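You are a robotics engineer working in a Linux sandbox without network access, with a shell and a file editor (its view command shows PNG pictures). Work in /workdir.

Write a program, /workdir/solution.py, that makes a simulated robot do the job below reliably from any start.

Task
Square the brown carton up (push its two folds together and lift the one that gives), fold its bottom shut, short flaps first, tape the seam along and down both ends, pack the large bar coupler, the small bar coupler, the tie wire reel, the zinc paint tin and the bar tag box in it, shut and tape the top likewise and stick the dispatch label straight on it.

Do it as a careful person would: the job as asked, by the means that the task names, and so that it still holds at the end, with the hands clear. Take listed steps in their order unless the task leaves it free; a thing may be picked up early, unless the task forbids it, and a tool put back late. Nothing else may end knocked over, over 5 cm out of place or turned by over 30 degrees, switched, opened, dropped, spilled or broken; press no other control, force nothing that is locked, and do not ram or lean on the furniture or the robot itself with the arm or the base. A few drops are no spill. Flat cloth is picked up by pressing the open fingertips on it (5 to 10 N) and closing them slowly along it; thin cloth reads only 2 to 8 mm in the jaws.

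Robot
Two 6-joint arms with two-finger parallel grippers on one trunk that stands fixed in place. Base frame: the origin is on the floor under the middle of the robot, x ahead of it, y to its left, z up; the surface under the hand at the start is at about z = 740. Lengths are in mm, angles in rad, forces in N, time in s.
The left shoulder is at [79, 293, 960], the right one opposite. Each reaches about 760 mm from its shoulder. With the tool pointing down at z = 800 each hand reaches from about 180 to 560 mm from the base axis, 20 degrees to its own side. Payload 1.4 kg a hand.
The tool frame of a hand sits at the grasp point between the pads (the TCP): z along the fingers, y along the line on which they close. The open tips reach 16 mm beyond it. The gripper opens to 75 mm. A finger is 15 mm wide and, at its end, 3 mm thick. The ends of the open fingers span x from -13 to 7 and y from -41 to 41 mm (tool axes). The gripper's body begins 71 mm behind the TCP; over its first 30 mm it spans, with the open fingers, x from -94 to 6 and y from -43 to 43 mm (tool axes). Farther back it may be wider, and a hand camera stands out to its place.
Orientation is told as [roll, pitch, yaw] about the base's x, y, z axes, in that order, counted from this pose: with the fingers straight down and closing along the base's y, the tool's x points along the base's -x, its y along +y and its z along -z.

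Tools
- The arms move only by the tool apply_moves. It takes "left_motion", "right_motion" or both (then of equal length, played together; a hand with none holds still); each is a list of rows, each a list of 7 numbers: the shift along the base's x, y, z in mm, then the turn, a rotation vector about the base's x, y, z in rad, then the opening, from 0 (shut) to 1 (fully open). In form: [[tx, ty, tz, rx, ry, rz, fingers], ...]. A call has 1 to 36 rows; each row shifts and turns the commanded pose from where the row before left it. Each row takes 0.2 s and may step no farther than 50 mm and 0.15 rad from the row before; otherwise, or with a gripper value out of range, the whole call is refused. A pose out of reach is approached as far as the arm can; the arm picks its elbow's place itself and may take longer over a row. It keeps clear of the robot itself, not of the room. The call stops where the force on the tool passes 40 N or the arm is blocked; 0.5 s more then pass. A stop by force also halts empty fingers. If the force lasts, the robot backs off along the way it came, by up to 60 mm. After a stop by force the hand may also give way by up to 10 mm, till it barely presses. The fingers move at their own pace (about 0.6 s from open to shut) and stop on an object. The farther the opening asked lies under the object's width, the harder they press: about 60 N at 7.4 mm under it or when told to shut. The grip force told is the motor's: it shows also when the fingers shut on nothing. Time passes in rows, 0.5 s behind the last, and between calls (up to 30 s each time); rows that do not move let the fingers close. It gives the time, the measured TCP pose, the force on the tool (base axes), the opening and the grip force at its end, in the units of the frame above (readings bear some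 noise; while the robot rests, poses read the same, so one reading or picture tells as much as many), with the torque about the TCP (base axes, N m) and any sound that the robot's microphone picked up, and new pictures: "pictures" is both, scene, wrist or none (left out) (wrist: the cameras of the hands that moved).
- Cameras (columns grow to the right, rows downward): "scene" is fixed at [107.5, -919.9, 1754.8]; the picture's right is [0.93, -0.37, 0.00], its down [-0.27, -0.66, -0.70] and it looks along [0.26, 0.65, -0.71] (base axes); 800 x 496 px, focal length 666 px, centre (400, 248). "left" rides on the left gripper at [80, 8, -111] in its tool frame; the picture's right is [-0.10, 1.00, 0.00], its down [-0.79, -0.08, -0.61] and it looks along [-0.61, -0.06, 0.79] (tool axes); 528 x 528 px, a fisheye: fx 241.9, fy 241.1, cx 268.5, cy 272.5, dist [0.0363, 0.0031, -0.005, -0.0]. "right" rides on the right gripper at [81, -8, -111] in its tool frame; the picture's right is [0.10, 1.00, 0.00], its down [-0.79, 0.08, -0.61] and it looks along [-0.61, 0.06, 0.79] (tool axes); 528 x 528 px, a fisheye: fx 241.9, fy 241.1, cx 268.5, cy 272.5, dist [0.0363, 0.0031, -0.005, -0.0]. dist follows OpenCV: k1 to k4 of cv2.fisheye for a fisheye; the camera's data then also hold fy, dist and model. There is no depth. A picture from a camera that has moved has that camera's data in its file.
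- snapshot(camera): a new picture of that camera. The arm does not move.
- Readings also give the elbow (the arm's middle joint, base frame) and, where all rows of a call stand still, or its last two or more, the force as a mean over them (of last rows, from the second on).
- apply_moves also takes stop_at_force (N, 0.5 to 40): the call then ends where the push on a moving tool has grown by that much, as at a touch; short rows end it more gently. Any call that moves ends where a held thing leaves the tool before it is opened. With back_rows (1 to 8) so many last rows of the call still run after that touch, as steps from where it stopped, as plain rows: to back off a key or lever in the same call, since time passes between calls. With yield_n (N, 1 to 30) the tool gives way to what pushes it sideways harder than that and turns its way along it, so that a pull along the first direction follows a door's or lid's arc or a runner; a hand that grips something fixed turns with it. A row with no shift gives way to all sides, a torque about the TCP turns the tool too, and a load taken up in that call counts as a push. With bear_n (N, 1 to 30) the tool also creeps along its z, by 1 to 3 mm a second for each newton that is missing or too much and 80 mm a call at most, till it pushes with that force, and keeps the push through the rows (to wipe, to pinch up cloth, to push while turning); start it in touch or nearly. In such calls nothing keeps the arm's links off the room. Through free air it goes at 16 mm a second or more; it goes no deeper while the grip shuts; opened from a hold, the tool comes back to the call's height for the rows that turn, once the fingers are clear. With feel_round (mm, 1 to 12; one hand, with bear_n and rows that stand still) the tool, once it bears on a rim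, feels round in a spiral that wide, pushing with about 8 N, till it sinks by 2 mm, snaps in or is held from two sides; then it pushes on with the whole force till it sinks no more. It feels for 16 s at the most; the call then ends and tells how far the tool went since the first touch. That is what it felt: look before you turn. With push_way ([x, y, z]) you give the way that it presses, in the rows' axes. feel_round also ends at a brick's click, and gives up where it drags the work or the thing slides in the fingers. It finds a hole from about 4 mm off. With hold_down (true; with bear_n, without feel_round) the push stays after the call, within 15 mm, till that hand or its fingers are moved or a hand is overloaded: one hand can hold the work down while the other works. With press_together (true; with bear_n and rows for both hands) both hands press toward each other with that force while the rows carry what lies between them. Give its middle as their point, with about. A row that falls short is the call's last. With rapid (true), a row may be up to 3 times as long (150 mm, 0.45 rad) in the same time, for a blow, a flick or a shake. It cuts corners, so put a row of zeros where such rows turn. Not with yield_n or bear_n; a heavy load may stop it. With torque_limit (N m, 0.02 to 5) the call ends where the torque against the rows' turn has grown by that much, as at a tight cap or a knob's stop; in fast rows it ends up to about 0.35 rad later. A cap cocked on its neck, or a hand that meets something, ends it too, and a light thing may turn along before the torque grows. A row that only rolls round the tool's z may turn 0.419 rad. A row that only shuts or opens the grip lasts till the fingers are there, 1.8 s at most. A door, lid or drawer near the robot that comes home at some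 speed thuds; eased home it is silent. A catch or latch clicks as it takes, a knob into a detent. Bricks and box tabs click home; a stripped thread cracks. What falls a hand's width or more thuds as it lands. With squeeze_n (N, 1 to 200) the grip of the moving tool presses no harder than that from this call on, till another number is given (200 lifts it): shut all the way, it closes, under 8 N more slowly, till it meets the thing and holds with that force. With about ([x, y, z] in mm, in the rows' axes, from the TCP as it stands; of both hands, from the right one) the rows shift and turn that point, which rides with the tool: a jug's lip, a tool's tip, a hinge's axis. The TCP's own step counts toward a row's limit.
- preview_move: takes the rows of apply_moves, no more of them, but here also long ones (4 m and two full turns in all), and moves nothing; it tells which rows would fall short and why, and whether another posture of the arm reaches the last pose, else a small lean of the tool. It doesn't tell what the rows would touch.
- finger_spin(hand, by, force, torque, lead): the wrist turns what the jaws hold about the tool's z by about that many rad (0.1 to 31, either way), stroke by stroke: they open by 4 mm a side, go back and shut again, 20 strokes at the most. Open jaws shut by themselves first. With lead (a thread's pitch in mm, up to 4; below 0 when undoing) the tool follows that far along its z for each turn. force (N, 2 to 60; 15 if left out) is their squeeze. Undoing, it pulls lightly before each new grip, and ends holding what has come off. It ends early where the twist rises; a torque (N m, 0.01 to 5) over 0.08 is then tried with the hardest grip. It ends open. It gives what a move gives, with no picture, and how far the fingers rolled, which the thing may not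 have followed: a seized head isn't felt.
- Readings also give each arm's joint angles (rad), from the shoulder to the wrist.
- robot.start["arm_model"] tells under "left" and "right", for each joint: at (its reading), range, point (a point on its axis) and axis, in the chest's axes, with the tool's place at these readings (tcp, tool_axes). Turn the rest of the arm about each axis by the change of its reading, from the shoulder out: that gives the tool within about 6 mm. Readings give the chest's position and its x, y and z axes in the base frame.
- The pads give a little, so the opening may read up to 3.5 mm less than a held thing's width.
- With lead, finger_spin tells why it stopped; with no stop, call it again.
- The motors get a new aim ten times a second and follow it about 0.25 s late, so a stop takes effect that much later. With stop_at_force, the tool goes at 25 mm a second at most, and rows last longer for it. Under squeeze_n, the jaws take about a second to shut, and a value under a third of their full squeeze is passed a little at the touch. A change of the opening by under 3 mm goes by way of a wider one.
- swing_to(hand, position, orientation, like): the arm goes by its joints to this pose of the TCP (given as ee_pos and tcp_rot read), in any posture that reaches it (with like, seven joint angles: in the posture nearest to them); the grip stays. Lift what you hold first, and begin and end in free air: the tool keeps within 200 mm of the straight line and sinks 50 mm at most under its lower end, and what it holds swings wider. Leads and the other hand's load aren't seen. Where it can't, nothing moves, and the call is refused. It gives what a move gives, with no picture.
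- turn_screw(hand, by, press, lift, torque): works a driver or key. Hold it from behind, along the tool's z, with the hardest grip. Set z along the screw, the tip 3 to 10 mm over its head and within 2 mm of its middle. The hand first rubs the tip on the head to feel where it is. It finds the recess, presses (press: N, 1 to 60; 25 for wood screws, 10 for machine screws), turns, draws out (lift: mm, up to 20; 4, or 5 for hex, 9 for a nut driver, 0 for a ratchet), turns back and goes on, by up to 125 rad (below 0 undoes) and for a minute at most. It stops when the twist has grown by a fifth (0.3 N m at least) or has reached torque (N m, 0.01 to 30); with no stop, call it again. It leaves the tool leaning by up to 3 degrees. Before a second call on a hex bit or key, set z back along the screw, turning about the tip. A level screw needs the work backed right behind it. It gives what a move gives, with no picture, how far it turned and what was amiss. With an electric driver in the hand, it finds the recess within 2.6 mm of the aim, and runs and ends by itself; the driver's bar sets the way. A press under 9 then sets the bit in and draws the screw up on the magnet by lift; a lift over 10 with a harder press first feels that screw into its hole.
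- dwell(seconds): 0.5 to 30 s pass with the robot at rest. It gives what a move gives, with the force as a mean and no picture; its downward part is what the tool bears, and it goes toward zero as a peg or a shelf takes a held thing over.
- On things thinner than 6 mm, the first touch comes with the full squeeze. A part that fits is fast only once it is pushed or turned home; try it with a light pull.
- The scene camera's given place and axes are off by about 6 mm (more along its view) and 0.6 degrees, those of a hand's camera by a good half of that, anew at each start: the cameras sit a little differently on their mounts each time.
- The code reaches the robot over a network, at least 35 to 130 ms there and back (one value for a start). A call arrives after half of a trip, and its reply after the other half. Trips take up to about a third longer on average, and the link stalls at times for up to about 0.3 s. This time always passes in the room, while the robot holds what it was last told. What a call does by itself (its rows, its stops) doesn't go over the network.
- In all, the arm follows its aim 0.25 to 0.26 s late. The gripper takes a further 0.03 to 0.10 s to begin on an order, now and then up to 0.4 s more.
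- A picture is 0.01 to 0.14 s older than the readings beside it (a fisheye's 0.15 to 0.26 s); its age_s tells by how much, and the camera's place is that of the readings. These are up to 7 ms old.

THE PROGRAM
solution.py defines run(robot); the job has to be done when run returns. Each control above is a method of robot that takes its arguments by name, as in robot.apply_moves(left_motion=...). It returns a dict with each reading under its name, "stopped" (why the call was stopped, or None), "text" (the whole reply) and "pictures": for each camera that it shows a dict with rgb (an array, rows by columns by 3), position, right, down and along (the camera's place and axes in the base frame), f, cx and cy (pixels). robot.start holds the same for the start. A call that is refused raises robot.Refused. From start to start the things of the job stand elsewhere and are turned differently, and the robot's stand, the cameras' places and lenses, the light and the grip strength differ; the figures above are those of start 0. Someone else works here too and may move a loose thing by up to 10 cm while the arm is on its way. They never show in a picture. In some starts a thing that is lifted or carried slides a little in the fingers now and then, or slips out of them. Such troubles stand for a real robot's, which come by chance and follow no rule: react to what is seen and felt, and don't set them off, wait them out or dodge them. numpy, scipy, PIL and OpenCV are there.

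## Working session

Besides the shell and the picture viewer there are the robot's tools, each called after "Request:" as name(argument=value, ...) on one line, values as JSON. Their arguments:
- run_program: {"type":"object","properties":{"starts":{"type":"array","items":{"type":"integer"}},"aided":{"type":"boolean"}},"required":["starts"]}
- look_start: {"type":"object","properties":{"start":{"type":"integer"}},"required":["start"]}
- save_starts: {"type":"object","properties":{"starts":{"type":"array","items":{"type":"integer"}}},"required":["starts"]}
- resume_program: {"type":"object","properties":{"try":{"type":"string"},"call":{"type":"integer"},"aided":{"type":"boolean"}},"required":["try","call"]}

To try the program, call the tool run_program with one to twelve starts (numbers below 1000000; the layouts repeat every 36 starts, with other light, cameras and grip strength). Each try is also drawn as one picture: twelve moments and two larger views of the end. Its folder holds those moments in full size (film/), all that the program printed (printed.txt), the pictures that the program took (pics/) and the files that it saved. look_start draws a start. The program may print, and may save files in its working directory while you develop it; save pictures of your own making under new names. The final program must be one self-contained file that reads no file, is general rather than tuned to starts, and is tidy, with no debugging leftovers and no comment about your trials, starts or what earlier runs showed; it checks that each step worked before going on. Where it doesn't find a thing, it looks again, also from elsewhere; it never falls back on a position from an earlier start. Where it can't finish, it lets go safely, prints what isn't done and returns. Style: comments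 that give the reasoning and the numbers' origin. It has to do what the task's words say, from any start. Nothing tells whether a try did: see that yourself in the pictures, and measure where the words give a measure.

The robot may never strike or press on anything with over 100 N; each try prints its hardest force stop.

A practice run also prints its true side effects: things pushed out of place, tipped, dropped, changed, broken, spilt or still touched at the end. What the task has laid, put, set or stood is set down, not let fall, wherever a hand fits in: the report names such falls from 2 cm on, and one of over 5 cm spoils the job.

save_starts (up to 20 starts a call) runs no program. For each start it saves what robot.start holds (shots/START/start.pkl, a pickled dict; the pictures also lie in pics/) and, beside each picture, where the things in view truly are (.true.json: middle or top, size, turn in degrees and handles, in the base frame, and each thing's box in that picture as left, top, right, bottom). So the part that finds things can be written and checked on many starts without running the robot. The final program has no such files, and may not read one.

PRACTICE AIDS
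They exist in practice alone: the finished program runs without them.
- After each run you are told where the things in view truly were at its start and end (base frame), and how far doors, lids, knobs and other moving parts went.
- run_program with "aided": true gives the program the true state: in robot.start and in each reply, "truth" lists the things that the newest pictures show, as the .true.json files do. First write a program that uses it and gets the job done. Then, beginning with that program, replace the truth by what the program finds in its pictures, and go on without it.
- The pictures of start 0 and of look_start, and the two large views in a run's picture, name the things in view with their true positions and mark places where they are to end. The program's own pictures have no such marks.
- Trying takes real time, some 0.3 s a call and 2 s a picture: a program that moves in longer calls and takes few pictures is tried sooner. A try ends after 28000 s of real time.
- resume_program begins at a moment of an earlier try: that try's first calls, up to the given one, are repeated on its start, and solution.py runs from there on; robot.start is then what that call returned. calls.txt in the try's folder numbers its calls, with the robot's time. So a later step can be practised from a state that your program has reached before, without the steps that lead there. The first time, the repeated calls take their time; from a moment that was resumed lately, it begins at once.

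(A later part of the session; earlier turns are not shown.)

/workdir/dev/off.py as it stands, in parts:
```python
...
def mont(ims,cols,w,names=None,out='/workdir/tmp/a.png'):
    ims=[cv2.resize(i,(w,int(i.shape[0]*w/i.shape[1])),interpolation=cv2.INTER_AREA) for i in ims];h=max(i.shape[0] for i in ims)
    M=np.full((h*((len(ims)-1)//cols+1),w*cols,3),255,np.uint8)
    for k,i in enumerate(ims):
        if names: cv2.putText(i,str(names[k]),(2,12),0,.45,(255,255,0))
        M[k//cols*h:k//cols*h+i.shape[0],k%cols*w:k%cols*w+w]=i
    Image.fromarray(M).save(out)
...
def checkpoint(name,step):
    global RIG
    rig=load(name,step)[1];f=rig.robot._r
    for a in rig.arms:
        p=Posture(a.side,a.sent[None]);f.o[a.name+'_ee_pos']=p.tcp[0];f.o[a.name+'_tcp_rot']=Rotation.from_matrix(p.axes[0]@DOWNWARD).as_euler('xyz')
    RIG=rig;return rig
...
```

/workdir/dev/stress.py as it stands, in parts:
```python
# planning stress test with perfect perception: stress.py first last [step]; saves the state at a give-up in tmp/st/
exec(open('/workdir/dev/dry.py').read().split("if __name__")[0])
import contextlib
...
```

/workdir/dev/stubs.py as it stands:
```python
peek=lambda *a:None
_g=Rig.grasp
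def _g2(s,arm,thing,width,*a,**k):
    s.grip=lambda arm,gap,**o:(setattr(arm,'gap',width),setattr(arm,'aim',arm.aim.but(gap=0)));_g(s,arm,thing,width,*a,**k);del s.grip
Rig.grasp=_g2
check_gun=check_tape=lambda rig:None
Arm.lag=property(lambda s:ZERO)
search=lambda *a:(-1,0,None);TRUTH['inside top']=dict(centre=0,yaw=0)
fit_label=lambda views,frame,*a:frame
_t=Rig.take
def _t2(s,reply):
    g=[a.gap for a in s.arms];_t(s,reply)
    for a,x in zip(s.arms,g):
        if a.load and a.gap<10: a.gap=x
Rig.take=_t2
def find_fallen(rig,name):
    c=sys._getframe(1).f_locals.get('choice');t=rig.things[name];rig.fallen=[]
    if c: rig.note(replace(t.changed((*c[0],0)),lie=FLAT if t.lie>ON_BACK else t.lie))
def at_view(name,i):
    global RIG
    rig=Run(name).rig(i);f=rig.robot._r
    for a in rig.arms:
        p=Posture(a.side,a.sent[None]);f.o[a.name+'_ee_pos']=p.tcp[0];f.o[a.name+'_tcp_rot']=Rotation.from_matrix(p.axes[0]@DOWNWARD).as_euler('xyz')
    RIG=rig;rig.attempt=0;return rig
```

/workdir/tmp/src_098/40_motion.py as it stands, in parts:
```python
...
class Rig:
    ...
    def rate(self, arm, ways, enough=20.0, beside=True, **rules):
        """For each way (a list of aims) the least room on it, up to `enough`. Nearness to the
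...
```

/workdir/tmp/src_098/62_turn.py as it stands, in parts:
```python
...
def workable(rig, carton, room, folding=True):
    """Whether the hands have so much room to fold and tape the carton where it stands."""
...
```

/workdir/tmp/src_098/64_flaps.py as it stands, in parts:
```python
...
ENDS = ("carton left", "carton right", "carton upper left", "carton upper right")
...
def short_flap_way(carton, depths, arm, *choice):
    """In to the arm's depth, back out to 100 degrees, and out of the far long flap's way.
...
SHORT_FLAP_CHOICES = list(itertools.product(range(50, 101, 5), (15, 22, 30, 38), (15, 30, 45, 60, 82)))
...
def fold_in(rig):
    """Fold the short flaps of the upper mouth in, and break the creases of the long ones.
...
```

```bash
cd /workdir; cat dev/off.py; grep -n "def fold_in" -A45 src/64_flaps*; tail -25 runs/100_start101/calls.txt | cut -c1-200; grep -n "stop\|force" runs/100_start93/calls.txt | cut -c1-250 | tail
```

```text
"""offline helpers: exec(open('/workdir/dev/off.py').read())"""
import os; os.environ['OPENBLAS_NUM_THREADS']='1'
import glob,json
from PIL import Image
for _f in sorted(glob.glob('/workdir/src/*.py'))+['/workdir/dev/tail.py']: exec(compile(open(_f).read(),_f,'exec'))
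LIMIT=1e9
class Fake:
    class Refused(Exception): pass
    def __init__(s,start): s.start=dict(start); s.o={k:v for k,v in start.items() if k not in('pictures','arm_model')}; s.o['time_s']=0
    def apply_moves(s,**k):
        o=dict(s.o);n=0
        for h in('left','right'):
            p=np.array(o[h+'_ee_pos']);R=Rotation.from_euler('xyz',o[h+'_tcp_rot']).as_matrix()
            for r in k.get(h+'_motion',[]):
                assert norm(r[:3])<50 and norm(r[3:6])<0.15,r
                p=p+r[:3];R=rotation(r[3:6])@R;o[h+'_finger_gap']=r[6]*75;n=len(k[h+'_motion'])
            o[h+'_ee_pos']=p;o[h+'_tcp_rot']=Rotation.from_matrix(R).as_euler('xyz')
        o['time_s']=round(o['time_s']+n*.2+.6,1);s.o=o;return o
    def snapshot(s,camera): return {'pictures':{camera:s.start['pictures'][camera]}}
    def dwell(s,seconds): return s.o
    def swing_to(s,**k): return s.o
def shot(n):
    global RIG
    RIG=Rig(Tap(Fake(pickle.load(open(f'/workdir/shots/{n}/start.pkl','rb')))));return RIG
class Run:
    def __init__(s,name):
        s.dir=f'/workdir/runs/{name}';s.log=pickle.load(open(s.dir+'/log.pkl','rb'));s.meta=s.log['views'];s.files={}
        for c in('left','right','scene'):
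            fs=sorted(glob.glob(f'{s.dir}/pics/*_{c}.png'),key=lambda f:int(os.path.basename(f).split('_')[0]));ms=[i for i,m in enumerate(s.meta) if m['camera']==c]
            s.files.update(zip(ms,fs[len(fs)-len(ms):]))
    def rig(s,i): return _loads(s.meta[i]['rig'],shot(0).robot)
    def view(s,i,rig=None):
        f=s.files[i];p=json.load(open(f.replace('.png','.json')));p['rgb']=np.array(Image.open(f).convert('RGB'))
        assert int(p['rgb'][::7,::7].sum())==s.meta[i]['sum'],f
        r=_loads(s.meta[i]['rig']);v=View.__new__(View);_vi(v,r,s.meta[i]['camera'],p)
        if rig: v.place(rig)
        v.index=i;return v
def draw(view,prisms,others=(),im=None,col=(255,0,255),spacing=6):
    im=view.rgb.copy() if im is None else im
    for u in view.outline(prisms,others,spacing)[2]: im[int(round(u[1])),int(round(u[0]))]=col
    return im
def mont(ims,cols,w,names=None,out='/workdir/tmp/a.png'):
    ims=[cv2.resize(i,(w,int(i.shape[0]*w/i.shape[1])),interpolation=cv2.INTER_AREA) for i in ims];h=max(i.shape[0] for i in ims)
    M=np.full((h*((len(ims)-1)//cols+1),w*cols,3),255,np.uint8)
    for k,i in enumerate(ims):
        if names: cv2.putText(i,str(names[k]),(2,12),0,.45,(255,255,0))
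        M[k//cols*h:k//cols*h+i.shape[0],k%cols*w:k%cols*w+w]=i
    Image.fromarray(M).save(out)
def true_thing(T,name):
    t=T.get(name)
    if not t: return None
    off={LARGE:90,SMALL:90,TAGS:0,REEL:0,TIN:0,FEEDER:-90,LABEL:-90,GUN:0}[name]
    return Thing(name,t['centre'][0],t['centre'][1],t['yaw']+off,t['foot_top_z'][0])
def crop(v,p,mm,im=None,out=120):
    u=v.project(p);h=mm*v.lens['f']/norm(p-v.frame.origin);k=out/2/h
    return cv2.warpAffine(v.rgb if im is None else im,np.array([[k,0,out/2-k*u[0]],[0,k,out/2-k*u[1]]]),(out,out),flags=cv2.INTER_CUBIC),(lambda px:(px-u)*k+out/2)
def cropdraw(v,prisms,mm,out=120,others=(),spacing=8,centre=None):
    im,f=crop(v,prisms[0].frame.origin if centre is None else centre,mm,out=out)
    for u in f(v.outline(prisms,others,spacing)[2]): cv2.circle(im,(int(round(u[0])),int(round(u[1]))),1 if out>150 else 0,(255,0,255),-1)
    return im
def load(name,step=1):
    r=Run(name);rig=_loads(r.log['cps'][step][2],shot(0).robot)
    if name.startswith('051'):
        rig.casts={}
        for m in r.meta: g=_loads(m['rig']);g.casts={};m['rig']=_dumps(g)
    return r,rig
import inspect
_s=open('/workdir/src/50_vision.py').read();_s=_s[_s.index('def fit('):_s.index('def hand_cameras')]
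exec(_s.replace('def fit(','def fit_size(').replace("np.array([f.axes for f in frames])","np.array([p.frame.axes*p.extent/o.extent for p,o in zip(model(trial),prisms)])"))
def layout(n):
    rig=shot(n);rig.things,rig.bench,rig.fixtures=_loads(pickle.load(open('/workdir/tmp/lay2.pkl','rb'))[n]);return rig
def checkpoint(name,step):
    global RIG
    rig=load(name,step)[1];f=rig.robot._r
    for a in rig.arms:
        p=Posture(a.side,a.sent[None]);f.o[a.name+'_ee_pos']=p.tcp[0];f.o[a.name+'_tcp_rot']=Rotation.from_matrix(p.axes[0]@DOWNWARD).as_euler('xyz')
    RIG=rig;return rig
Rig.dropped=set()
107:def fold_in(rig):
108-    """Fold the short flaps of the upper mouth in, and break the creases of the long ones.
109-
110-    The long flaps pass the short ones only if these lie level, and so they stay only after being
111-    bent almost against the wall. Over the goods there is no room for that: there the right hand
112-    holds its flap down until the first long flap locks it."""
113-    left, right = rig.arms
114-    depths = {"left": 155, "right": 120 if rig.packed else 155}
115-    if max(rig.carton.upper[2:]) > PASSED:
116-        return
117-    put_right(rig)
118-
119-    def way(arm, *choice):
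120-        return short_flap_way(rig.carton, depths, arm, *choice)
121-
122-    chosen = line_up(rig, partial(locate_carton, rig), way, SHORT_FLAP_CHOICES, rig.arms,
123-                     lambda heading, dip, slant: (abs(heading - 90) + abs(dip - 30) + slant / 2) / 8,
124-                     least=-10, ignore=ENDS)
125-    print("  short", chosen.values())  # DEV
126-    ways = {arm: way(arm, *chosen[arm]) for arm in rig.arms}
127-    rig.maybe = [rig.carton.folded(left=90, right=90)]
128-    rig.move({arm: ways[arm][:19] for arm in rig.arms}, 45)
129-    peek()  # DEV
130-    rig.move({left: ways[left][19:-1], right: ways[right][19:]}, 70)
131-    rig.move({left: [on_short_flap(rig.carton, left, *chosen[left], a, off=15) for a in (90, 50, 10)]})
132-    rig.note(rig.carton.folded(left=90, right=90))
133-    fold_long_flap(rig, "far")
134-    rig.move({right: [on_short_flap(rig.carton, right, *chosen[right], a, off=15)
135-                      for a in (90, 50, 10, -10)]})
136-    if locate_carton(rig, look(rig, "left", "right")).upper[3] < PASSED:
137-        rig.note(rig.carton.folded(left=0, right=0))
138-        raise Setback("the long flap has not passed the short ones")
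139-
140-
141-def crease_long_flaps(rig):
142-    """Bend the long flaps until they stay so low that one open hand spans the gap between them.
143-    Bending one shoves the short flaps against the other, which may raise that again. The
144-    fingertips get a flap flatter than the pinch does, but would shove an empty carton away.
145-    Every third attempt does without them, in case they cannot get at the flap."""
146-    for enough in (79, 79, 76, 74, 72, 72):
147-        peek()  # DEV
148-        angle, side = min(zip(rig.carton.upper[2:], SIDES[2:]))
149-        if angle > 32 and sum(rig.carton.upper[2:]) > enough:
150-            return
151-        pressing = angle > PASSED and rig.packed and rig.attempt % 3 != 2
152-        (flatten_long_flap if pressing else fold_long_flap)(rig, side)
136 246.5 s apply_moves
137 246.6 s snapshot
138 246.7 s snapshot
139 246.8 s snapshot
140 250.9 s apply_moves
141 251.9 s apply_moves
142 252.0 s snapshot
143 252.1 s snapshot
144 252.2 s snapshot
145 256.4 s apply_moves
146 257.4 s apply_moves
147 257.5 s snapshot
148 257.6 s snapshot
149 257.7 s snapshot
150 263.8 s apply_moves
151 263.8 s snapshot
152 263.9 s snapshot
153 271.3 s apply_moves
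154 274.0 s apply_moves
155 275.1 s apply_moves
156 275.1 s snapshot
157 275.2 s snapshot
158 275.3 s snapshot
159 279.8 s apply_moves
160 280.8 s apply_moves
```

View /workdir/runs/100_start101/film.png

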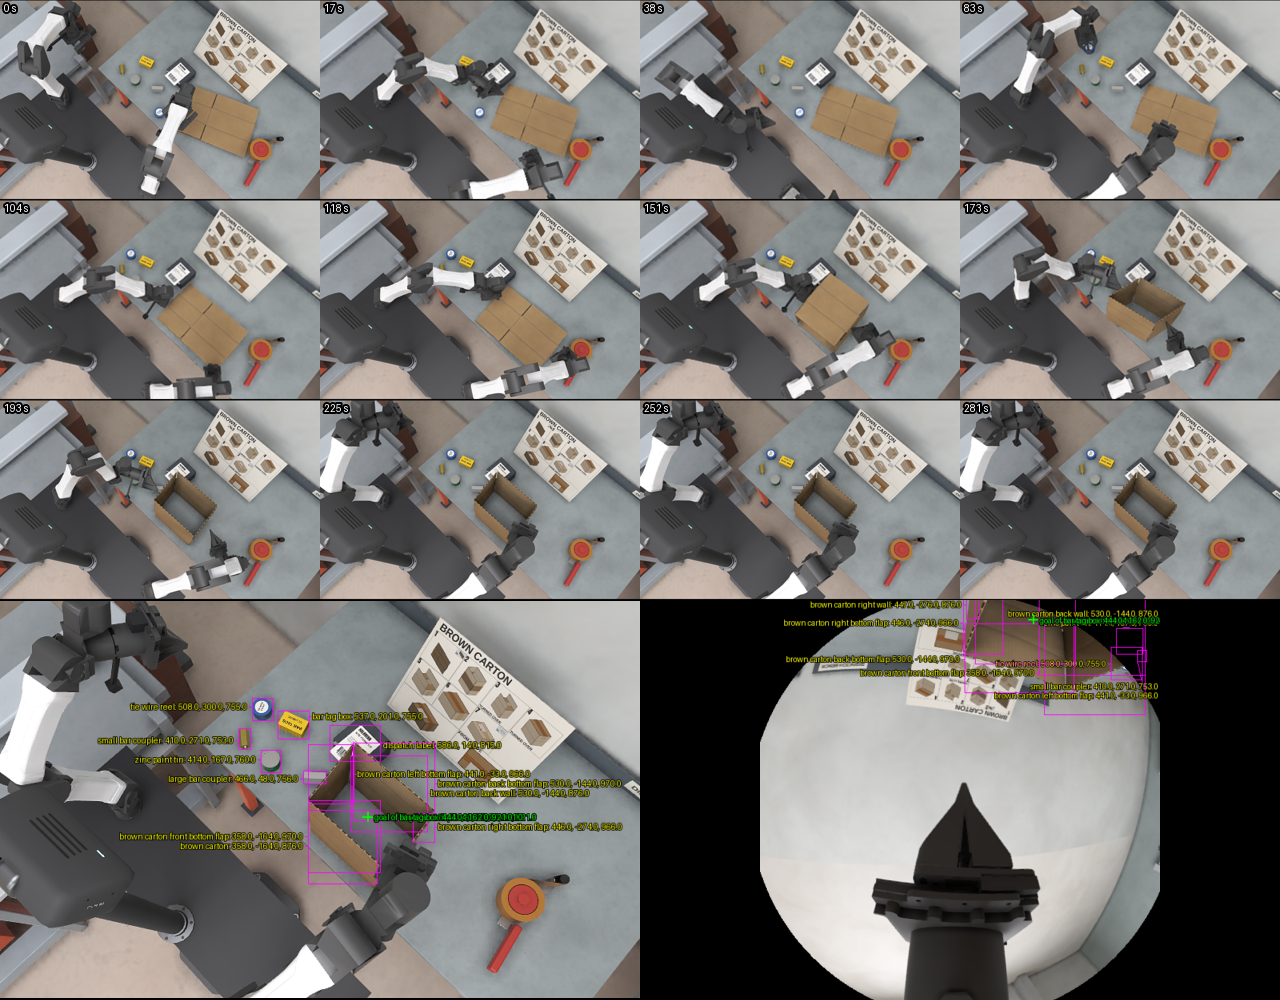

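```bash
cd /workdir; grep -n "class Carton" -A75 src/30_things*; sed -n 1,60p src/64_flaps*; cat dev/dry.py; sed -n 95,135p runs/100_start101/calls.txt | tr '\n' ';'
```

```text
141:class Carton:
142-    """The carton. Its frame is in the middle of the four walls: x to the far long wall, y to the
143-    left end and z out of the upper mouth. When it is `lying`, that mouth faces the robot and the
144-    far wall is on top. `corner` is 2 degrees when it is flat and 90 when it is square."""
145-    x: float
146-    y: float
147-    yaw: float
148-    lying: bool = True
149-    corner: float = 2.0
150-    upper: tuple = OPEN  # how far the flaps are folded in, in the order of SIDES
151-    lower: tuple = OPEN
152-    name = "carton"
153-
154-    @property
155-    def frame(self):
156-        if self.lying:
157-            height = CARD + WIDTH / 2 * sin(self.corner)
158-        else:
159-            height = LONG_RIM + max(CARD / 2, FLAP * cos(min(self.lower[2:])))
160-        return Frame(vec(self.x, self.y, BENCH + height), rz(self.yaw) @ ry(-90 * self.lying))
161-
162-    @property
163-    def ground(self):
164-        """The level frame on the bench under the carton's middle."""
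165-        return Frame(vec(self.x, self.y, BENCH), rz(self.yaw))
166-
167-    @property
168-    def taped(self):
169-        return SHUT in (self.upper, self.lower)
170-
171-    def changed(self, by):
172-        """The carton with x, y, yaw and, if given, its corner changed by so much."""
173-        return replace(self, x=self.x + by[0], y=self.y + by[1], yaw=self.yaw + by[2],
174-                       corner=max(self.corner + sum(by[3:]), 1))
175-
176-    def covers(self, points):
177-        return (np.abs(self.ground.local(points)[..., :2]) < (WIDTH / 2, LENGTH / 2)).all(-1)
178-
179-    def folded(self, **angles):
180-        return replace(self, upper=tuple(map(angles.get, SIDES, self.upper)))
181-
182-    def wall(self, side):
183-        """The frame in the middle of a wall: x out of the carton, y along the wall, z as ours."""
184-        across = vec(sin(self.corner), -cos(self.corner), 0)
185-        middle, heading = {"left": (vec(0, LENGTH / 2, 0), self.corner),
186-                           "right": (vec(0, -LENGTH / 2, 0), self.corner + 180),
187-                           "near": (-WIDTH / 2 * across, 180), "far": (WIDTH / 2 * across, 0)}[side]
188-        return self.frame.child(middle, rz(heading)).child((CARD / 2, 0, 0))
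189-
190-    def flap(self, side, angle, end=1):
191-        """The frame in the middle of a flap's crease: x out of its outer face, z to its edge."""
192-        rim = SHORT_RIM if side in SIDES[:2] else LONG_RIM
193-        return self.wall(side).child((0, 0, end * rim), rx(90 - 90 * end) @ ry(-angle))
194-
195-    def prisms(self):
196-        parts = []
197-        for i, side in enumerate(SIDES):
198-            span, rim = (WIDTH, SHORT_RIM) if i < 2 else (LENGTH, LONG_RIM)
199-            parts.append(block(f"carton {side} wall", self.wall(side), (CARD, span, 2 * rim)))
200-            for end, word, angles in ((1, "upper", self.upper), (-1, "lower", self.lower)):
201-                middle = self.flap(side, angles[i], end).child((0, 0, FLAP / 2))
202-                parts.append(block(f"carton {word} {side} flap", middle, (CARD, span - 6, FLAP)))
203-        return parts
# ---------------------------------------------------------------------------------------------
# Folding the flaps
# ---------------------------------------------------------------------------------------------

LEVER = 62.0  # so far from its crease a flap is handled
ENDS = ("carton left", "carton right", "carton upper left", "carton upper right")
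SET = 0.55  # a flap springs back to this share of the angle to which it was bent
PASSED = 17.0  # a long flap that rests further in than this lies over the short ones


def on_short_flap(carton, arm, heading, dip, slant, angle, push=0.0, off=0.0, nearer=6.0):
    """The shut fingertips on the short flap at the arm's end. As the flap goes down the fingers
    get steeper, to stay within `slant` of its normal, and turn their flat side to it."""
    flap, steep = carton.flap(arm.name, angle), np.clip(angle - slant, dip, 78)
    return Aim(flap(5 + off, nearer * arm.side, LEVER),
               pointing(carton.yaw - arm.side * np.interp(steep, (dip, 62), (heading, 90)), steep),
               force=-push * flap.axes[:, 0])


def short_flap_way(carton, depths, arm, *choice):
    """In to the arm's depth, back out to 100 degrees, and out of the far long flap's way.
    A crease resists most at 60 degrees, and less once it has broken."""
    at = partial(on_short_flap, carton, arm, *choice)
    pushes = (0, 12, 32, 60, 80, 100, 155), (0.5, 3, 5, 6.5, 5.5, 3, 4.6)
    angles = np.r_[np.linspace(0, 100, 11), np.linspace(100, depths[arm.name], 8)[1:]]
    return ([at(0, off=25)] + [at(a, np.interp(a, *pushes)) for a in angles]
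            + [at(a, (a - SET * angles[-1]) / 20) for a in angles[:9:-2][1:]]
            + [at(100, 1), at(100, 1, nearer=30)])


SHORT_FLAP_CHOICES = list(itertools.product(range(50, 101, 5), (15, 22, 30, 38), (15, 30, 45, 60, 82)))


def on_long_flap(carton, side, dip, angle, push=0.0, gap=0.0, off=0.0):
    """The left hand's pinch on the left end of a long flap, 28 mm deep. It pushes down, and as the
    crease resists with up to 0.6 N m, it twists, too."""
    sign = 1 if side == "far" else -1
    point = carton.flap(side, angle)(0, sign * (LENGTH / 2 - 28 + off), LEVER)
    return Aim(point, carton.ground.axes @ ry(-sign * angle) @ pointing(-90, dip), gap, -push * UP,
               torque=-sign * 0.09 * push * min(angle / 60, 1) * carton.ground.axes[:, 1])


def long_flap_way(carton, side, dip, depth):
    """Come over the flap from its end, bend it in to `depth`, and let go of it where it rests."""
    at, start = partial(on_long_flap, carton, side, dip), carton.upper[SIDES.index(side)]
    return [at(start, gap=45, off=55), at(start, gap=45),
            *[at(a, 5.5) for a in np.linspace(start, depth, 12)], at(65, 3), at(45),
            at(45, gap=26), at(45, gap=26, off=55)]


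# Beyond a depth of 82 degrees the lower finger would meet the end wall.
LONG_FLAP_CHOICES = list(itertools.product(range(-12, 25, 6), (82, 79, 76, 70, 64, 58)))


def flattening_way(carton, side, along, dip):
    """The left hand's shut fingertips press a long flap, which already leans in, down flat."""
    def at(angle, push=0.0, off=0.0):
        flap = carton.flap(side, angle)
        return Aim(flap(6 + off, along if side == "far" else -along, LEVER),
                   pointing(carton.yaw - 90, dip), force=-push * unit(flap.axes[:, 0] + UP))
# dry run of the steps on the stored layouts, perception stubbed out:  dry.py first last layouts...
exec(open('/workdir/dev/off.py').read())
look=lambda rig,*c:[]
def locate_carton(rig,views,*g): return rig.carton
def locate(rig,name,*a,**k): return rig.things[name]
def unfold(rig,hold,h):
    rig.move({a:[hold[a](11,0,11)] for a in rig.arms});return 11
if os.path.exists('/workdir/dev/stubs.py'): exec(open('/workdir/dev/stubs.py').read())
if __name__=='__main__':
  for n in sys.argv[3:] or range(36):
    rig=checkpoint(n,int(sys.argv[1])) if '_' in str(n) else layout(int(n));o=[];t0=time.time()
    for name,step in STEPS[int(sys.argv[1]):int(sys.argv[2])+1]:
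        try: step(rig);c=rig.carton;o.append(f"{rig.robot.last['time_s']:.0f}s")
        except Setback as e: o.append(f"{name} FAILS {e} "+' '.join(f'{x.name}:{x.lineno}' for x in traceback.extract_tb(e.__traceback__)[1:4]));break
    c=rig.carton;print(n,*o,I([c.x,c.y,c.yaw]),'cpu %.0f'%(time.time()-t0),flush=True)
95 167.3 s apply_moves;96 172.7 s apply_moves;97 176.7 s apply_moves;98 176.7 s snapshot;99 176.8 s snapshot;100 176.9 s snapshot;101 182.4 s apply_moves;102 182.5 s snapshot;103 182.6 s snapshot;104 182.7 s snapshot;105 184.8 s apply_moves;106 185.5 s apply_moves;107 187.9 s apply_moves;108 189.7 s apply_moves;109 193.1 s apply_moves;110 193.1 s snapshot;111 193.2 s snapshot;112 193.3 s snapshot;113 198.5 s apply_moves;114 200.6 s apply_moves;115 206.3 s apply_moves;116 212.2 s apply_moves;117 217.2 s apply_moves;118 217.2 s snapshot;119 217.3 s snapshot;120 217.4 s snapshot;121 223.3 s apply_moves;122 224.3 s apply_moves;123 224.3 s snapshot;124 224.4 s snapshot;125 224.5 s snapshot;126 228.6 s apply_moves;127 229.6 s apply_moves;128 229.7 s snapshot;129 229.8 s snapshot;130 229.9 s snapshot;131 235.8 s apply_moves;132 235.8 s snapshot;133 235.9 s snapshot;134 242.7 s apply_moves;135 245.5 s apply_moves;
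```

View /workdir/runs/100_start100/film.png

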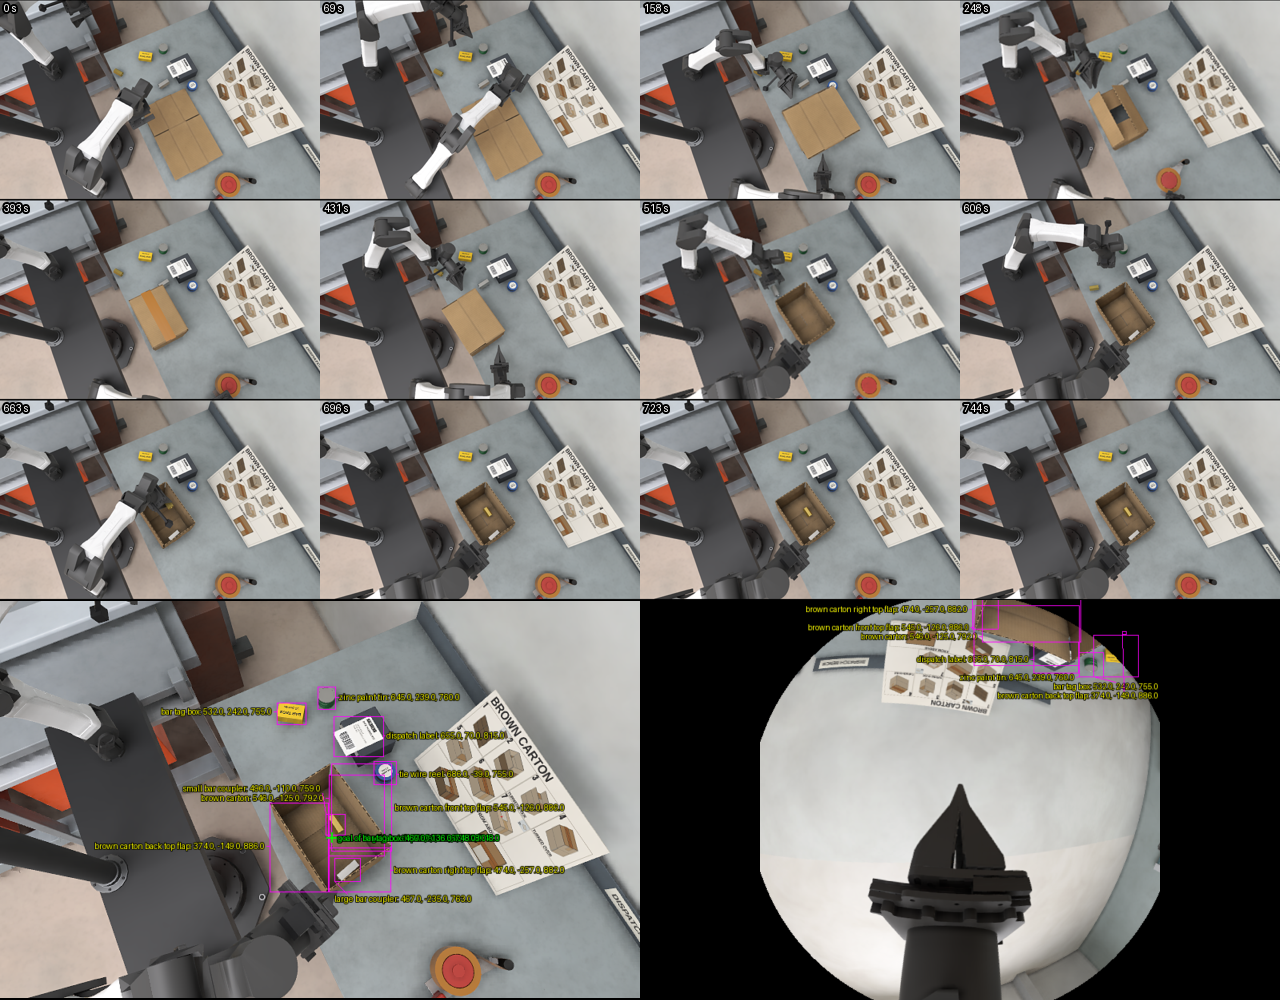

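```bash
cd /workdir; cat > tmp/t1.py <<'E'
__name__='x'
exec(open('/workdir/dev/dry.py').read())
for (x,y,yaw,c) in [(444,-154,1,85),(444,-154,1,95),(444,-154,6,85),(444,-154,6,95),(448,-158,1,95),(440,-150,2,95),(450,-160,0,96)]:
    rig=checkpoint('097_start1001',3)
    print(rig.carton, I(rig.left.faults), I(rig.right.faults)) if c==85 and yaw==1 else 0
    rig.things['carton']=replace(rig.carton,x=x,y=y,yaw=yaw,corner=c)
    print((x,y,yaw,c),workable(rig,rig.carton,0), end=' ')
    d={"left":155,"right":155}
    print([I([rig.rate(a,[short_flap_way(rig.carton,d,a,*ch) for ch in SHORT_FLAP_CHOICES],ignore=ENDS,beside=False).max()]) for a in rig.arms])
    try: fold_in(rig); print('ok')
    except Setback as e: print(e,' '.join(f'{x.name}:{x.lineno}' for x in traceback.extract_tb(e.__traceback__)[1:5]))
E
time python3 tmp/t1.py; ls runs/100_start101/pics | tail -50 | tr '\n' ' '; cat runs/100_start101/*.txt | grep -v "snapshot\|apply_moves" | head -60 | cut -c1-300
```

```text
Carton(x=np.float64(453.4882060684071), y=np.float64(-134.83218289475988), yaw=np.float64(7.258086629880411), lying=False, corner=np.float64(81.78054070741129), upper=(0.0, 0.0, 0.0, 0.0), lower=(0.0, 0.0, 0.0, 0.0)) -0,-0,0,-0,-0,0,4,3,1,0,-0,0,-3,2,-2,-0,-0,-0,0 0,0,-0,-0,0,0,-3,1,2,0,-0,0,5,0,-0,0,-0,-0,0
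(444, -154, 1, 85) True ['13', '15']
  short dict_values([(65, 30, 15), (90, 30, 82)])
  long far (0, 82)
ok
(444, -154, 1, 95) True ['9', '6']
  short dict_values([(70, 30, 15), (90, 30, 82)])
  long far (0, 82)
ok
(444, -154, 6, 85) True ['17', '13']
  short dict_values([(65, 30, 15), (90, 30, 82)])
  long far (0, 82)
ok
(444, -154, 6, 95) True ['15', '6']
  short dict_values([(65, 30, 15), (90, 30, 82)])
  long far (0, 82)
ok
(448, -158, 1, 95) True ['3', '6']
  short dict_values([(70, 30, 15), (90, 30, 82)])
  long far (0, 82)
ok
(440, -150, 2, 95) True ['15', '6']
  short dict_values([(70, 30, 15), (90, 30, 82)])
  long far (0, 82)
ok
(450, -160, 0, 96) False ['-205', '4']
  place 10 8,455,-137,6
  swing 0,-23,0
  carry dict_values([(70, 60, 15, -180), (70, 70, 5, -90)])
  short dict_values([(65, 30, 15), (90, 30, 82)])
  long far (0, 82)
ok
138_left.json 138_left.png 140_right.json 140_right.png 141_scene.json 141_scene.png 144_left.json 144_left.png 145_right.json 145_right.png 146_scene.json 146_scene.png 149_left.json 149_left.png 150_right.json 150_right.png 151_scene.json 151_scene.png 153_left.json 153_left.png 154_scene.json 154_scene.png 158_left.json 158_left.png 159_right.json 159_right.png 160_scene.json 160_scene.png 163_left.json 163_left.png 164_right.json 164_right.png 165_scene.json 165_scene.png 168_left.json 168_left.png 169_right.json 169_right.png 170_scene.json 170_scene.png 172_left.json 172_left.png 173_scene.json 173_scene.png 177_left.json 177_left.png 178_right.json 178_right.png 179_scene.json 179_scene.png fold the bottom in: the left hand has no room (-163 mm at best)
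fold the bottom in: the left hand has no room (-191 mm at best)
fold the bottom in: the left hand has no room (-137 mm at best)
fold the bottom in: the left hand has no room (-143 mm at best)
fold the bottom in: the left hand has no room (-166 mm at best)
fold the bottom in: the left hand has no room (-191 mm at best)
fold the bottom in: the left hand has no room (-165 mm at best)
fold the bottom in: the left hand has no room (-146 mm at best)
Not done: fold the bottom in; tape the bottom; turn the carton over; pack the large bar coupler; pack the small bar coupler; pack the tie wire reel; pack the zinc paint tin; pack the bar tag box; fold the top in; tape the top; lay the label on; press the label down
real	0m42.991s
user	0m38.340s
sys	0m4.394s
```

```bash
cd /workdir; cat src/60_square*; grep -n "def locate_carton" -A60 src/57_survey*
```

```text
# ---------------------------------------------------------------------------------------------
# Squaring the carton up
# ---------------------------------------------------------------------------------------------

def at_fold(carton, arm, along, pitch, corner=None, raised=0.0, push=0.0):
    """The shut fingertips in the groove of the left or the right fold of the lying carton.

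    Between the two folds lies a crease that stays on the bench. The right fold rises about it
    as the corner opens; the left one can be `raised` about it."""
    corner = carton.corner if corner is None else corner
    crease = carton.ground.child((along, WIDTH / 2 * cos(carton.corner) - LENGTH / 2, 0))
    left = crease(0, LENGTH * cos(raised) - 1, LENGTH * sin(raised))
    right = crease(0, 3 - WIDTH * cos(corner), CARD + WIDTH * sin(corner))
    # Leaning by 33 degrees, the fingers meet the card with the very edge of their tips.
    lean = -33 - 0.6 * raised if arm.side > 0 else 33 + 0.1 * corner
    return Aim(left if arm.side > 0 else right, crease.axes @ rx(lean) @ ry(-pitch) @ DOWNWARD,
               force=arm.side * push * unit(right - left))


FOLD_CHOICES = list(itertools.product((-24, -12, 0, 12, 24), (0, 5, 10, 15, 20, 28)))
AT_CARTON = {"ignore": ("carton",), "touch": ("bench",), "beside": False}


def squaring_way(carton, arm, along, pitch):
    """The poses of squaring in outline, to judge the room by."""
    hold = partial(at_fold, carton, arm, along, pitch)
    beside = hold().shifted(carton.ground.axes @ vec(0, 11 * arm.side, 0))
    way = [beside.shifted(55 * UP), beside, hold(push=15), hold(45, push=6), hold(90, 0, 5),
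           hold(90, 50, 2)]
    return way if arm.side > 0 else way + [hold(78).shifted(carton.ground.axes @ vec(0, -60, 30))]


def squaring_room(rig, carton, arm, ignore=()):
    """The room that a hand has for squaring the carton where it lies."""
    ways = [squaring_way(carton, arm, along, pitch) for along, pitch in FOLD_CHOICES
            if pitch in (10, 20)]
    return rig.rate(arm, ways, **{**AT_CARTON, "ignore": ("carton", *ignore)}).max()


def room_around(rig, carton, ignore=()):
    """How far the carton keeps from the other things."""
    points = np.vstack([prism.hull() for prism in carton.prisms()])
    return min(min(shape.distance(points).min(),
                   min(prism.distance(shape.frame.origin) for prism in carton.prisms()))
               for shape in rig.obstacles(("carton", *ignore, *[good.name for good in rig.packed])))


def slide_flat(rig):
    """If the hands cannot get at both folds, take the flat carton by its side edges and slide it
    to the nearest place where they can. It returns whether that was needed."""
    def in_reach(carton, room):
        return all(squaring_room(rig, carton, arm, GOODS) > room for arm in rig.arms[::-1])

    def on_the_way(change, share):
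        return rig.carton.changed(share * vec(*change))

    if in_reach(rig.carton, 8):
        return False
    changes = sorted(itertools.product(range(-120, 181, 20), range(-60, 181, 15), range(-40, 56, 5)),
                     key=lambda change: norm(change * vec(1, 1, 2)))
    tight = min(room_around(rig, rig.carton, GOODS), 12) - 4
    change = next((change for change in changes
                   if abs(on_the_way(change, 1).yaw) < 25
                   and rig.bench.distance(on_the_way(change, 1).ground.origin) < -110
                   and all(room_around(rig, on_the_way(change, s), GOODS) > tight for s in (1, 0.6, 0.3))
                   and in_reach(on_the_way(change, 1), 14)), None)
    if change is None:
        raise Setback("there is no place where both hands reach the folds")
    goal = on_the_way(change, 1)
    print("  slide", change)  # DEV

    def hold(carton, arm, along, lean, pitch, roll, out=0):
        return Aim(carton.ground(along, arm.side * ((LENGTH + WIDTH) / 2 + 2 + out), 3),
                   carton.ground.axes @ rx(-lean * arm.side) @ ry(-pitch) @ DOWNWARD
                   @ rz(-arm.side * roll))

    def way(arm, *choice):
        beside = hold(rig.carton, arm, *choice, 10)
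        return [beside.shifted(60 * UP), beside, hold(goal, arm, *choice, 8)]

    choices = list(itertools.product(range(-120, 121, 24), (4, 15), (0, 15, 30, 45),
                                     (-70, -50, 0, 45, 90)))
    make_room(rig, lambda gone: min(
        room_around(rig, goal, gone) - 5,
        rig.rate(rig.left, [way(rig.left, *choice) for choice in choices],
                 **{**AT_CARTON, "ignore": ("carton", *gone)}).max() - 3), goal)
    chosen = line_up(rig, partial(locate_carton, rig), way, choices, rig.arms,
                     lambda along, lean, pitch, roll: abs(along) / 12 - lean / 3
                     + (pitch + abs(roll)) / 20, **AT_CARTON)
    rig.move({arm: way(arm, *chosen[arm])[:2] for arm in rig.arms})
    ways = {arm: [arm.aim.but(force=-1.2 * UP)] for arm in rig.arms}
    change = goal.x - rig.carton.x, goal.y - rig.carton.y, goal.yaw - rig.carton.yaw
    # 4 N hold it well, and are less than half of what would make it buckle. The tips rest on the
    # bench with 1.2 N, or they might pass over the edges, which are only 7 mm high.
    for share, push in ((0, 0), (0, 4), (0.5, 4), (1, 4), (1, 0)):
        aims = {arm: hold(on_the_way(change, share), arm, *chosen[arm]) for arm in rig.arms}
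        for arm, aim in aims.items():
            across = unit(aims[rig.other(arm)].point - aim.point)
            ways[arm].append(aim.but(force=push * across - 1.2 * UP))
    rig.move(ways, 45)
    rig.note(goal)
    rig.move({arm: way(arm, *chosen[arm])[1::-1] for arm in rig.arms})
    locate_carton(rig, look(rig, "left", "right"))
    return True


def unfold(rig, hold, height):
    """Push the folds of the flat carton together and lift the right one until it gives.
    The folds are 7 mm thick, so the tips take their heights from a touch of the bench."""
    left, right = rig.arms
    outward = {arm: rig.carton.ground.axes[:, 1] * arm.side for arm in rig.arms}

    def level(arm, out, z, force=ZERO):
        return hold[arm]().but(point=vec(*(hold[arm]().point + out * outward[arm])[:2], z),
                               force=force)

    rig.move({arm: [level(arm, 11, BENCH + 55), level(arm, 11, BENCH + 8)] for arm in rig.arms})
    rig.move({arm: [level(arm, 11, BENCH + 2), level(arm, 11, BENCH + 2, -3 * UP)]
              for arm in rig.arms}, 25)
    floor = {arm: arm.tool(*TIP)[2] for arm in rig.arms}
    z = floor[right] + height
    for out in (11, 8, 5):
        rig.move({left: [level(left, out - 2, floor[left], -UP)], right: [level(right, out, z)]}, 25)
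        z += floor[right] + height - right.tool(*TIP)[2]
    for push, lift in ((3, 0), (6, 0), (6, 25), (9, 25), (12, 25), (15, 25), (18, 25), (21, 25)):
        rig.move({left: [level(left, 0, floor[left], -push * outward[left] - 3 * UP)] * 4,
                  right: [level(right, 0, z + lift,
                                -push * outward[right] + (lift > 0) * (0.5 - 0.075 * push) * UP)]},
                 25)
        if -right.lag @ outward[right] - left.lag @ outward[left] > 25:
            raise Setback("a fingertip slipped off its fold")
        if right.tool(*TIP)[2] > floor[right] + height + 16:
            return
    raise Setback("the fold does not give")


def opened(carton, corner):
    """The lying carton at another corner angle, with its lower wall where it was."""
    x, y, _ = carton.ground(0, WIDTH / 2 * (cos(carton.corner) - cos(corner)), 0)
    return replace(carton, x=x, y=y, corner=corner)


def square_up(rig):
    """Open the flat carton, and bend its corners past square so that they stay near it."""
    gather(rig)
    for _ in range(3):
        if rig.carton.corner > 8 or not slide_flat(rig):
            break
    make_room(rig, lambda gone: squaring_room(rig, rig.carton, rig.left, gone) - 5)
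    chosen = line_up(rig, partial(locate_carton, rig),
                     lambda arm, *choice: squaring_way(rig.carton, arm, *choice), FOLD_CHOICES,
                     rig.arms, lambda along, pitch: abs(along) / 6 + abs(pitch - 8) / 1.5,
                     **AT_CARTON)
    carton = rig.carton
    hold = {arm: partial(at_fold, carton, arm, *chosen[arm]) for arm in rig.arms}
    if carton.corner < 8:
        unfold(rig, hold, (7.5, 6.0, 9.0)[rig.attempt % 3])
    else:
        rig.move({arm: [*squaring_way(carton, arm, *chosen[arm])[:2], hold[arm]()] for arm in rig.arms})
    corners = np.linspace(max(carton.corner, 11), 90, 12)[1:]
    rig.maybe = [opened(carton, corner) for corner in (27, 55, 79)]
    rig.move({arm: [hold[arm](c, 0, np.interp(c, (11, 35, 60, 90), (11, 6, 4, 2.5))) for c in corners]
              for arm in rig.arms}, 45)
    # Let go now, the corners would spring back to 27 degrees; bent to their end at 135 they rest
    # near 80. Raising the left fold does that without the carton leaning over the things.
    angles = [*np.linspace(0, 47, 11), *np.linspace(42, 1, 8)]
    inward = -carton.ground.axes[:, 1]
    rig.move({rig.right: [hold[rig.right](90).but(force=-7.5 * UP)],
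              rig.left: [hold[rig.left](90, a).but(force=(2.2 - a / 50) * inward
                                                   + (0 < i < 11) * (1.5 - a / 100) * UP)
                         for i, a in enumerate(angles)]}, 75)
    fold = hold[rig.right](78)
    rig.move({rig.left: [hold[rig.left]().shifted(35 * UP - 12 * inward)],
              rig.right: [fold, fold.shifted(25 * UP + 20 * inward),
                          fold.shifted(35 * UP + 60 * inward)]}, 45)
    rig.note(opened(carton, 79))
    locate_carton(rig, look(rig, "left", "right"), opened(carton, 35))
    if rig.carton.corner < 68:
        raise Setback(f"the corners sprang back to {rig.carton.corner:.0f} degrees")
240:def locate_carton(rig, views, *guesses):
241-    """Fit the carton to the hands' views and the scene: as it is known, or as one of the guesses."""
242-    views, guesses = views + look(rig, "scene"), [rig.carton, *guesses]
243-    for turn in (0, 35, -35, 0):
244-        carton, quality = max((match_carton(rig, views, guess) for guess in guesses),
245-                              key=lambda pair: pair[1])
246-        if quality > 0.7:
247-            return rig.note(carton)
248-        if quality > 0.45:
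249-            rig.note(carton)
250-        guesses.append(carton.changed((0, 0, turn)))
251-        views = look_afresh(rig, rig.carton.frame.origin)
252-    raise Setback("the carton does not look as it should")
253-
254-
255-def survey(rig):
256-    """Calibrate, then find the bench and all that is on it."""
257-    views = look(rig, "scene", "left", "right")
258-    calibrate(rig, views)
259-    rig.bench, rig.fixtures = find_bench(rig, views), find_board(rig, views)
260-    for name in (GUN, FEEDER, *PLAINEST_FIRST):
261-        aside = -380 if name == GUN else 420
262-        locate(rig, name, views, 300, Thing(name, rig.carton.x, rig.carton.y + aside, 0))
```

```bash
cd /workdir; cat > tmp/t1.py <<'E'
__name__='x'
exec(open('/workdir/dev/dry.py').read())
rig=checkpoint('097_start1001',3)
c0=rig.carton
d={"left":155,"right":155}
for (x,y,yaw,c) in [(444,-154,1,90),(444,-158,1,90),(444,-162,1,90),(444,-166,1,90),(444,-162,6,90),(444,-162,6,85),(444,-162,1,95),(444,-170,6,85),(450,-160,0,96),(450,-160,0,90)]:
    rig.things['carton']=replace(c0,x=x,y=y,yaw=yaw,corner=c)
    print((x,y,yaw,c),workable(rig,rig.carton,0), end=' ')
    print([I([rig.rate(a,[short_flap_way(rig.carton,d,a,*ch) for ch in SHORT_FLAP_CHOICES],ignore=ENDS,beside=False).max()]) for a in rig.arms])
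    print('   ',I(rig.rate(rig.left,[[a] for a in short_flap_way(rig.carton,d,rig.left,85,30,82)],ignore=ENDS,beside=False)))
E
time python3 tmp/t1.py; ls runs/100_start101; sed -n 60,106p src/64_flaps*; grep -n "put_right" src/*
```

```text
(444, -154, 1, 90) True ['11', '11']
    20,20,20,20,20,20,20,20,20,20,20,20,20,20,20,20,20,20,11,20,20,20,20,6
(444, -158, 1, 90) True ['9', '11']
    20,20,20,20,20,20,20,20,20,20,20,20,20,20,20,20,20,20,9,20,20,20,20,6
(444, -162, 1, 90) True ['6', '11']
    20,20,20,20,20,20,20,20,20,20,20,20,20,20,20,20,20,20,6,20,20,20,20,6
(444, -166, 1, 90) False ['-101', '11']
    20,20,20,20,20,20,20,20,20,20,20,20,20,20,20,20,20,19,-101,20,20,20,20,6
(444, -162, 6, 90) True ['12', '11']
    20,20,20,20,20,20,20,20,20,20,20,20,20,20,20,20,20,20,12,20,20,20,20,6
(444, -162, 6, 85) True ['14', '13']
    20,20,20,20,20,20,20,20,20,20,20,20,20,20,20,20,20,20,14,20,20,20,20,-0
(444, -162, 1, 95) True ['4', '6']
    20,20,20,20,20,20,20,20,20,20,20,20,20,20,20,20,20,19,4,20,20,20,20,11
(444, -170, 6, 85) True ['10', '13']
    20,20,20,20,20,20,20,20,20,20,20,20,20,20,20,20,20,20,10,20,20,20,20,-0
(450, -160, 0, 96) False ['-205', '4']
    20,20,20,20,20,20,20,20,20,20,20,20,20,20,20,20,20,15,-205,20,20,20,20,12
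(450, -160, 0, 90) False ['-165', '11']
    20,20,20,20,20,20,20,20,20,20,20,20,20,20,20,20,20,17,-165,20,20,20,20,6
calls.txt
film
film.png
pics
printed.txt
solution.py
                   pointing(carton.yaw - 90, dip), force=-push * unit(flap.axes[:, 0] + UP))
    start = carton.upper[SIDES.index(side)]
    return [at(start, off=25).shifted(40 * UP), at(start, off=14),
            *map(at, np.linspace(start, 90, 8), np.linspace(1, 7, 8)), at(70, 2), at(48, off=30)]


# At the shallower dips the hand reaches further, but its camera hangs beside the carton's left end.
FLATTENING_CHOICES = list(itertools.product((30, 45, 60, 75), (20, 28, 35, 40, 45, 50)))


def flattening_cost(along, dip):
    return (along + abs(dip - 45)) / 8


def flatten_long_flap(rig, side):
    """Press a long flap flat once, so that it springs back less far."""
    def way(_, *choice):
        return flattening_way(rig.carton, side, *choice)

    chosen = line_up(rig, partial(locate_carton, rig), way, FLATTENING_CHOICES, [rig.left],
                     flattening_cost, ignore=("carton",))
    rig.move({rig.left: way(rig.left, *chosen[rig.left])}, 60)
    rig.note(rig.carton.folded(**{side: 90 * SET}))


def fold_long_flap(rig, side):
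    """Break a long flap's crease. It is pinched, as a push would move the light carton instead."""
    left = rig.left

    def way(_, *choice):
        return long_flap_way(rig.carton, side, *choice)

    chosen = line_up(rig, partial(locate_carton, rig), way, LONG_FLAP_CHOICES, [left],
                     lambda dip, depth: abs(dip) / 2 - 2 * depth,
                     ignore=(*ENDS, f"carton {side}", f"carton upper {side}"))
    print("  long", side, chosen[left])  # DEV
    aims = way(left, *chosen[left])
    rig.move({left: aims[:2]})
    rig.grip(left, 0)
    rig.move({left: aims[2:-4]}, 60)
    peek()  # DEV
    rig.move({left: aims[-4:-2]}, 60)
    rig.grip(left, aims[-1].gap)
    rig.move({left: aims[-1:]})
    rig.note(rig.carton.folded(**{side: SET * chosen[left][1] - 4}))


src/62_turn.py:147:def put_right(rig, folding=True):
src/64_flaps.py:117:    put_right(rig)
src/66_tape.py:389:        put_right(rig, folding=False)
src/68_pack.py:307:        put_right(rig)
real	0m26.877s
user	0m26.126s
sys	0m0.720s
```

```bash
cd /workdir; cat > tmp/t2.py <<'E'
exec(open('/workdir/dev/off.py').read())
fs=sorted(glob.glob('runs/100_start101/pics/*.png'),key=lambda f:int(os.path.basename(f).split('_')[0]))
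fs=[f for f in fs if 108<=int(os.path.basename(f).split('_')[0])<=146]
mont([np.array(Image.open(f).convert('RGB')) for f in fs],6,260,[os.path.basename(f) for f in fs])
E
python3 tmp/t2.py
```

```text
(no output)
```

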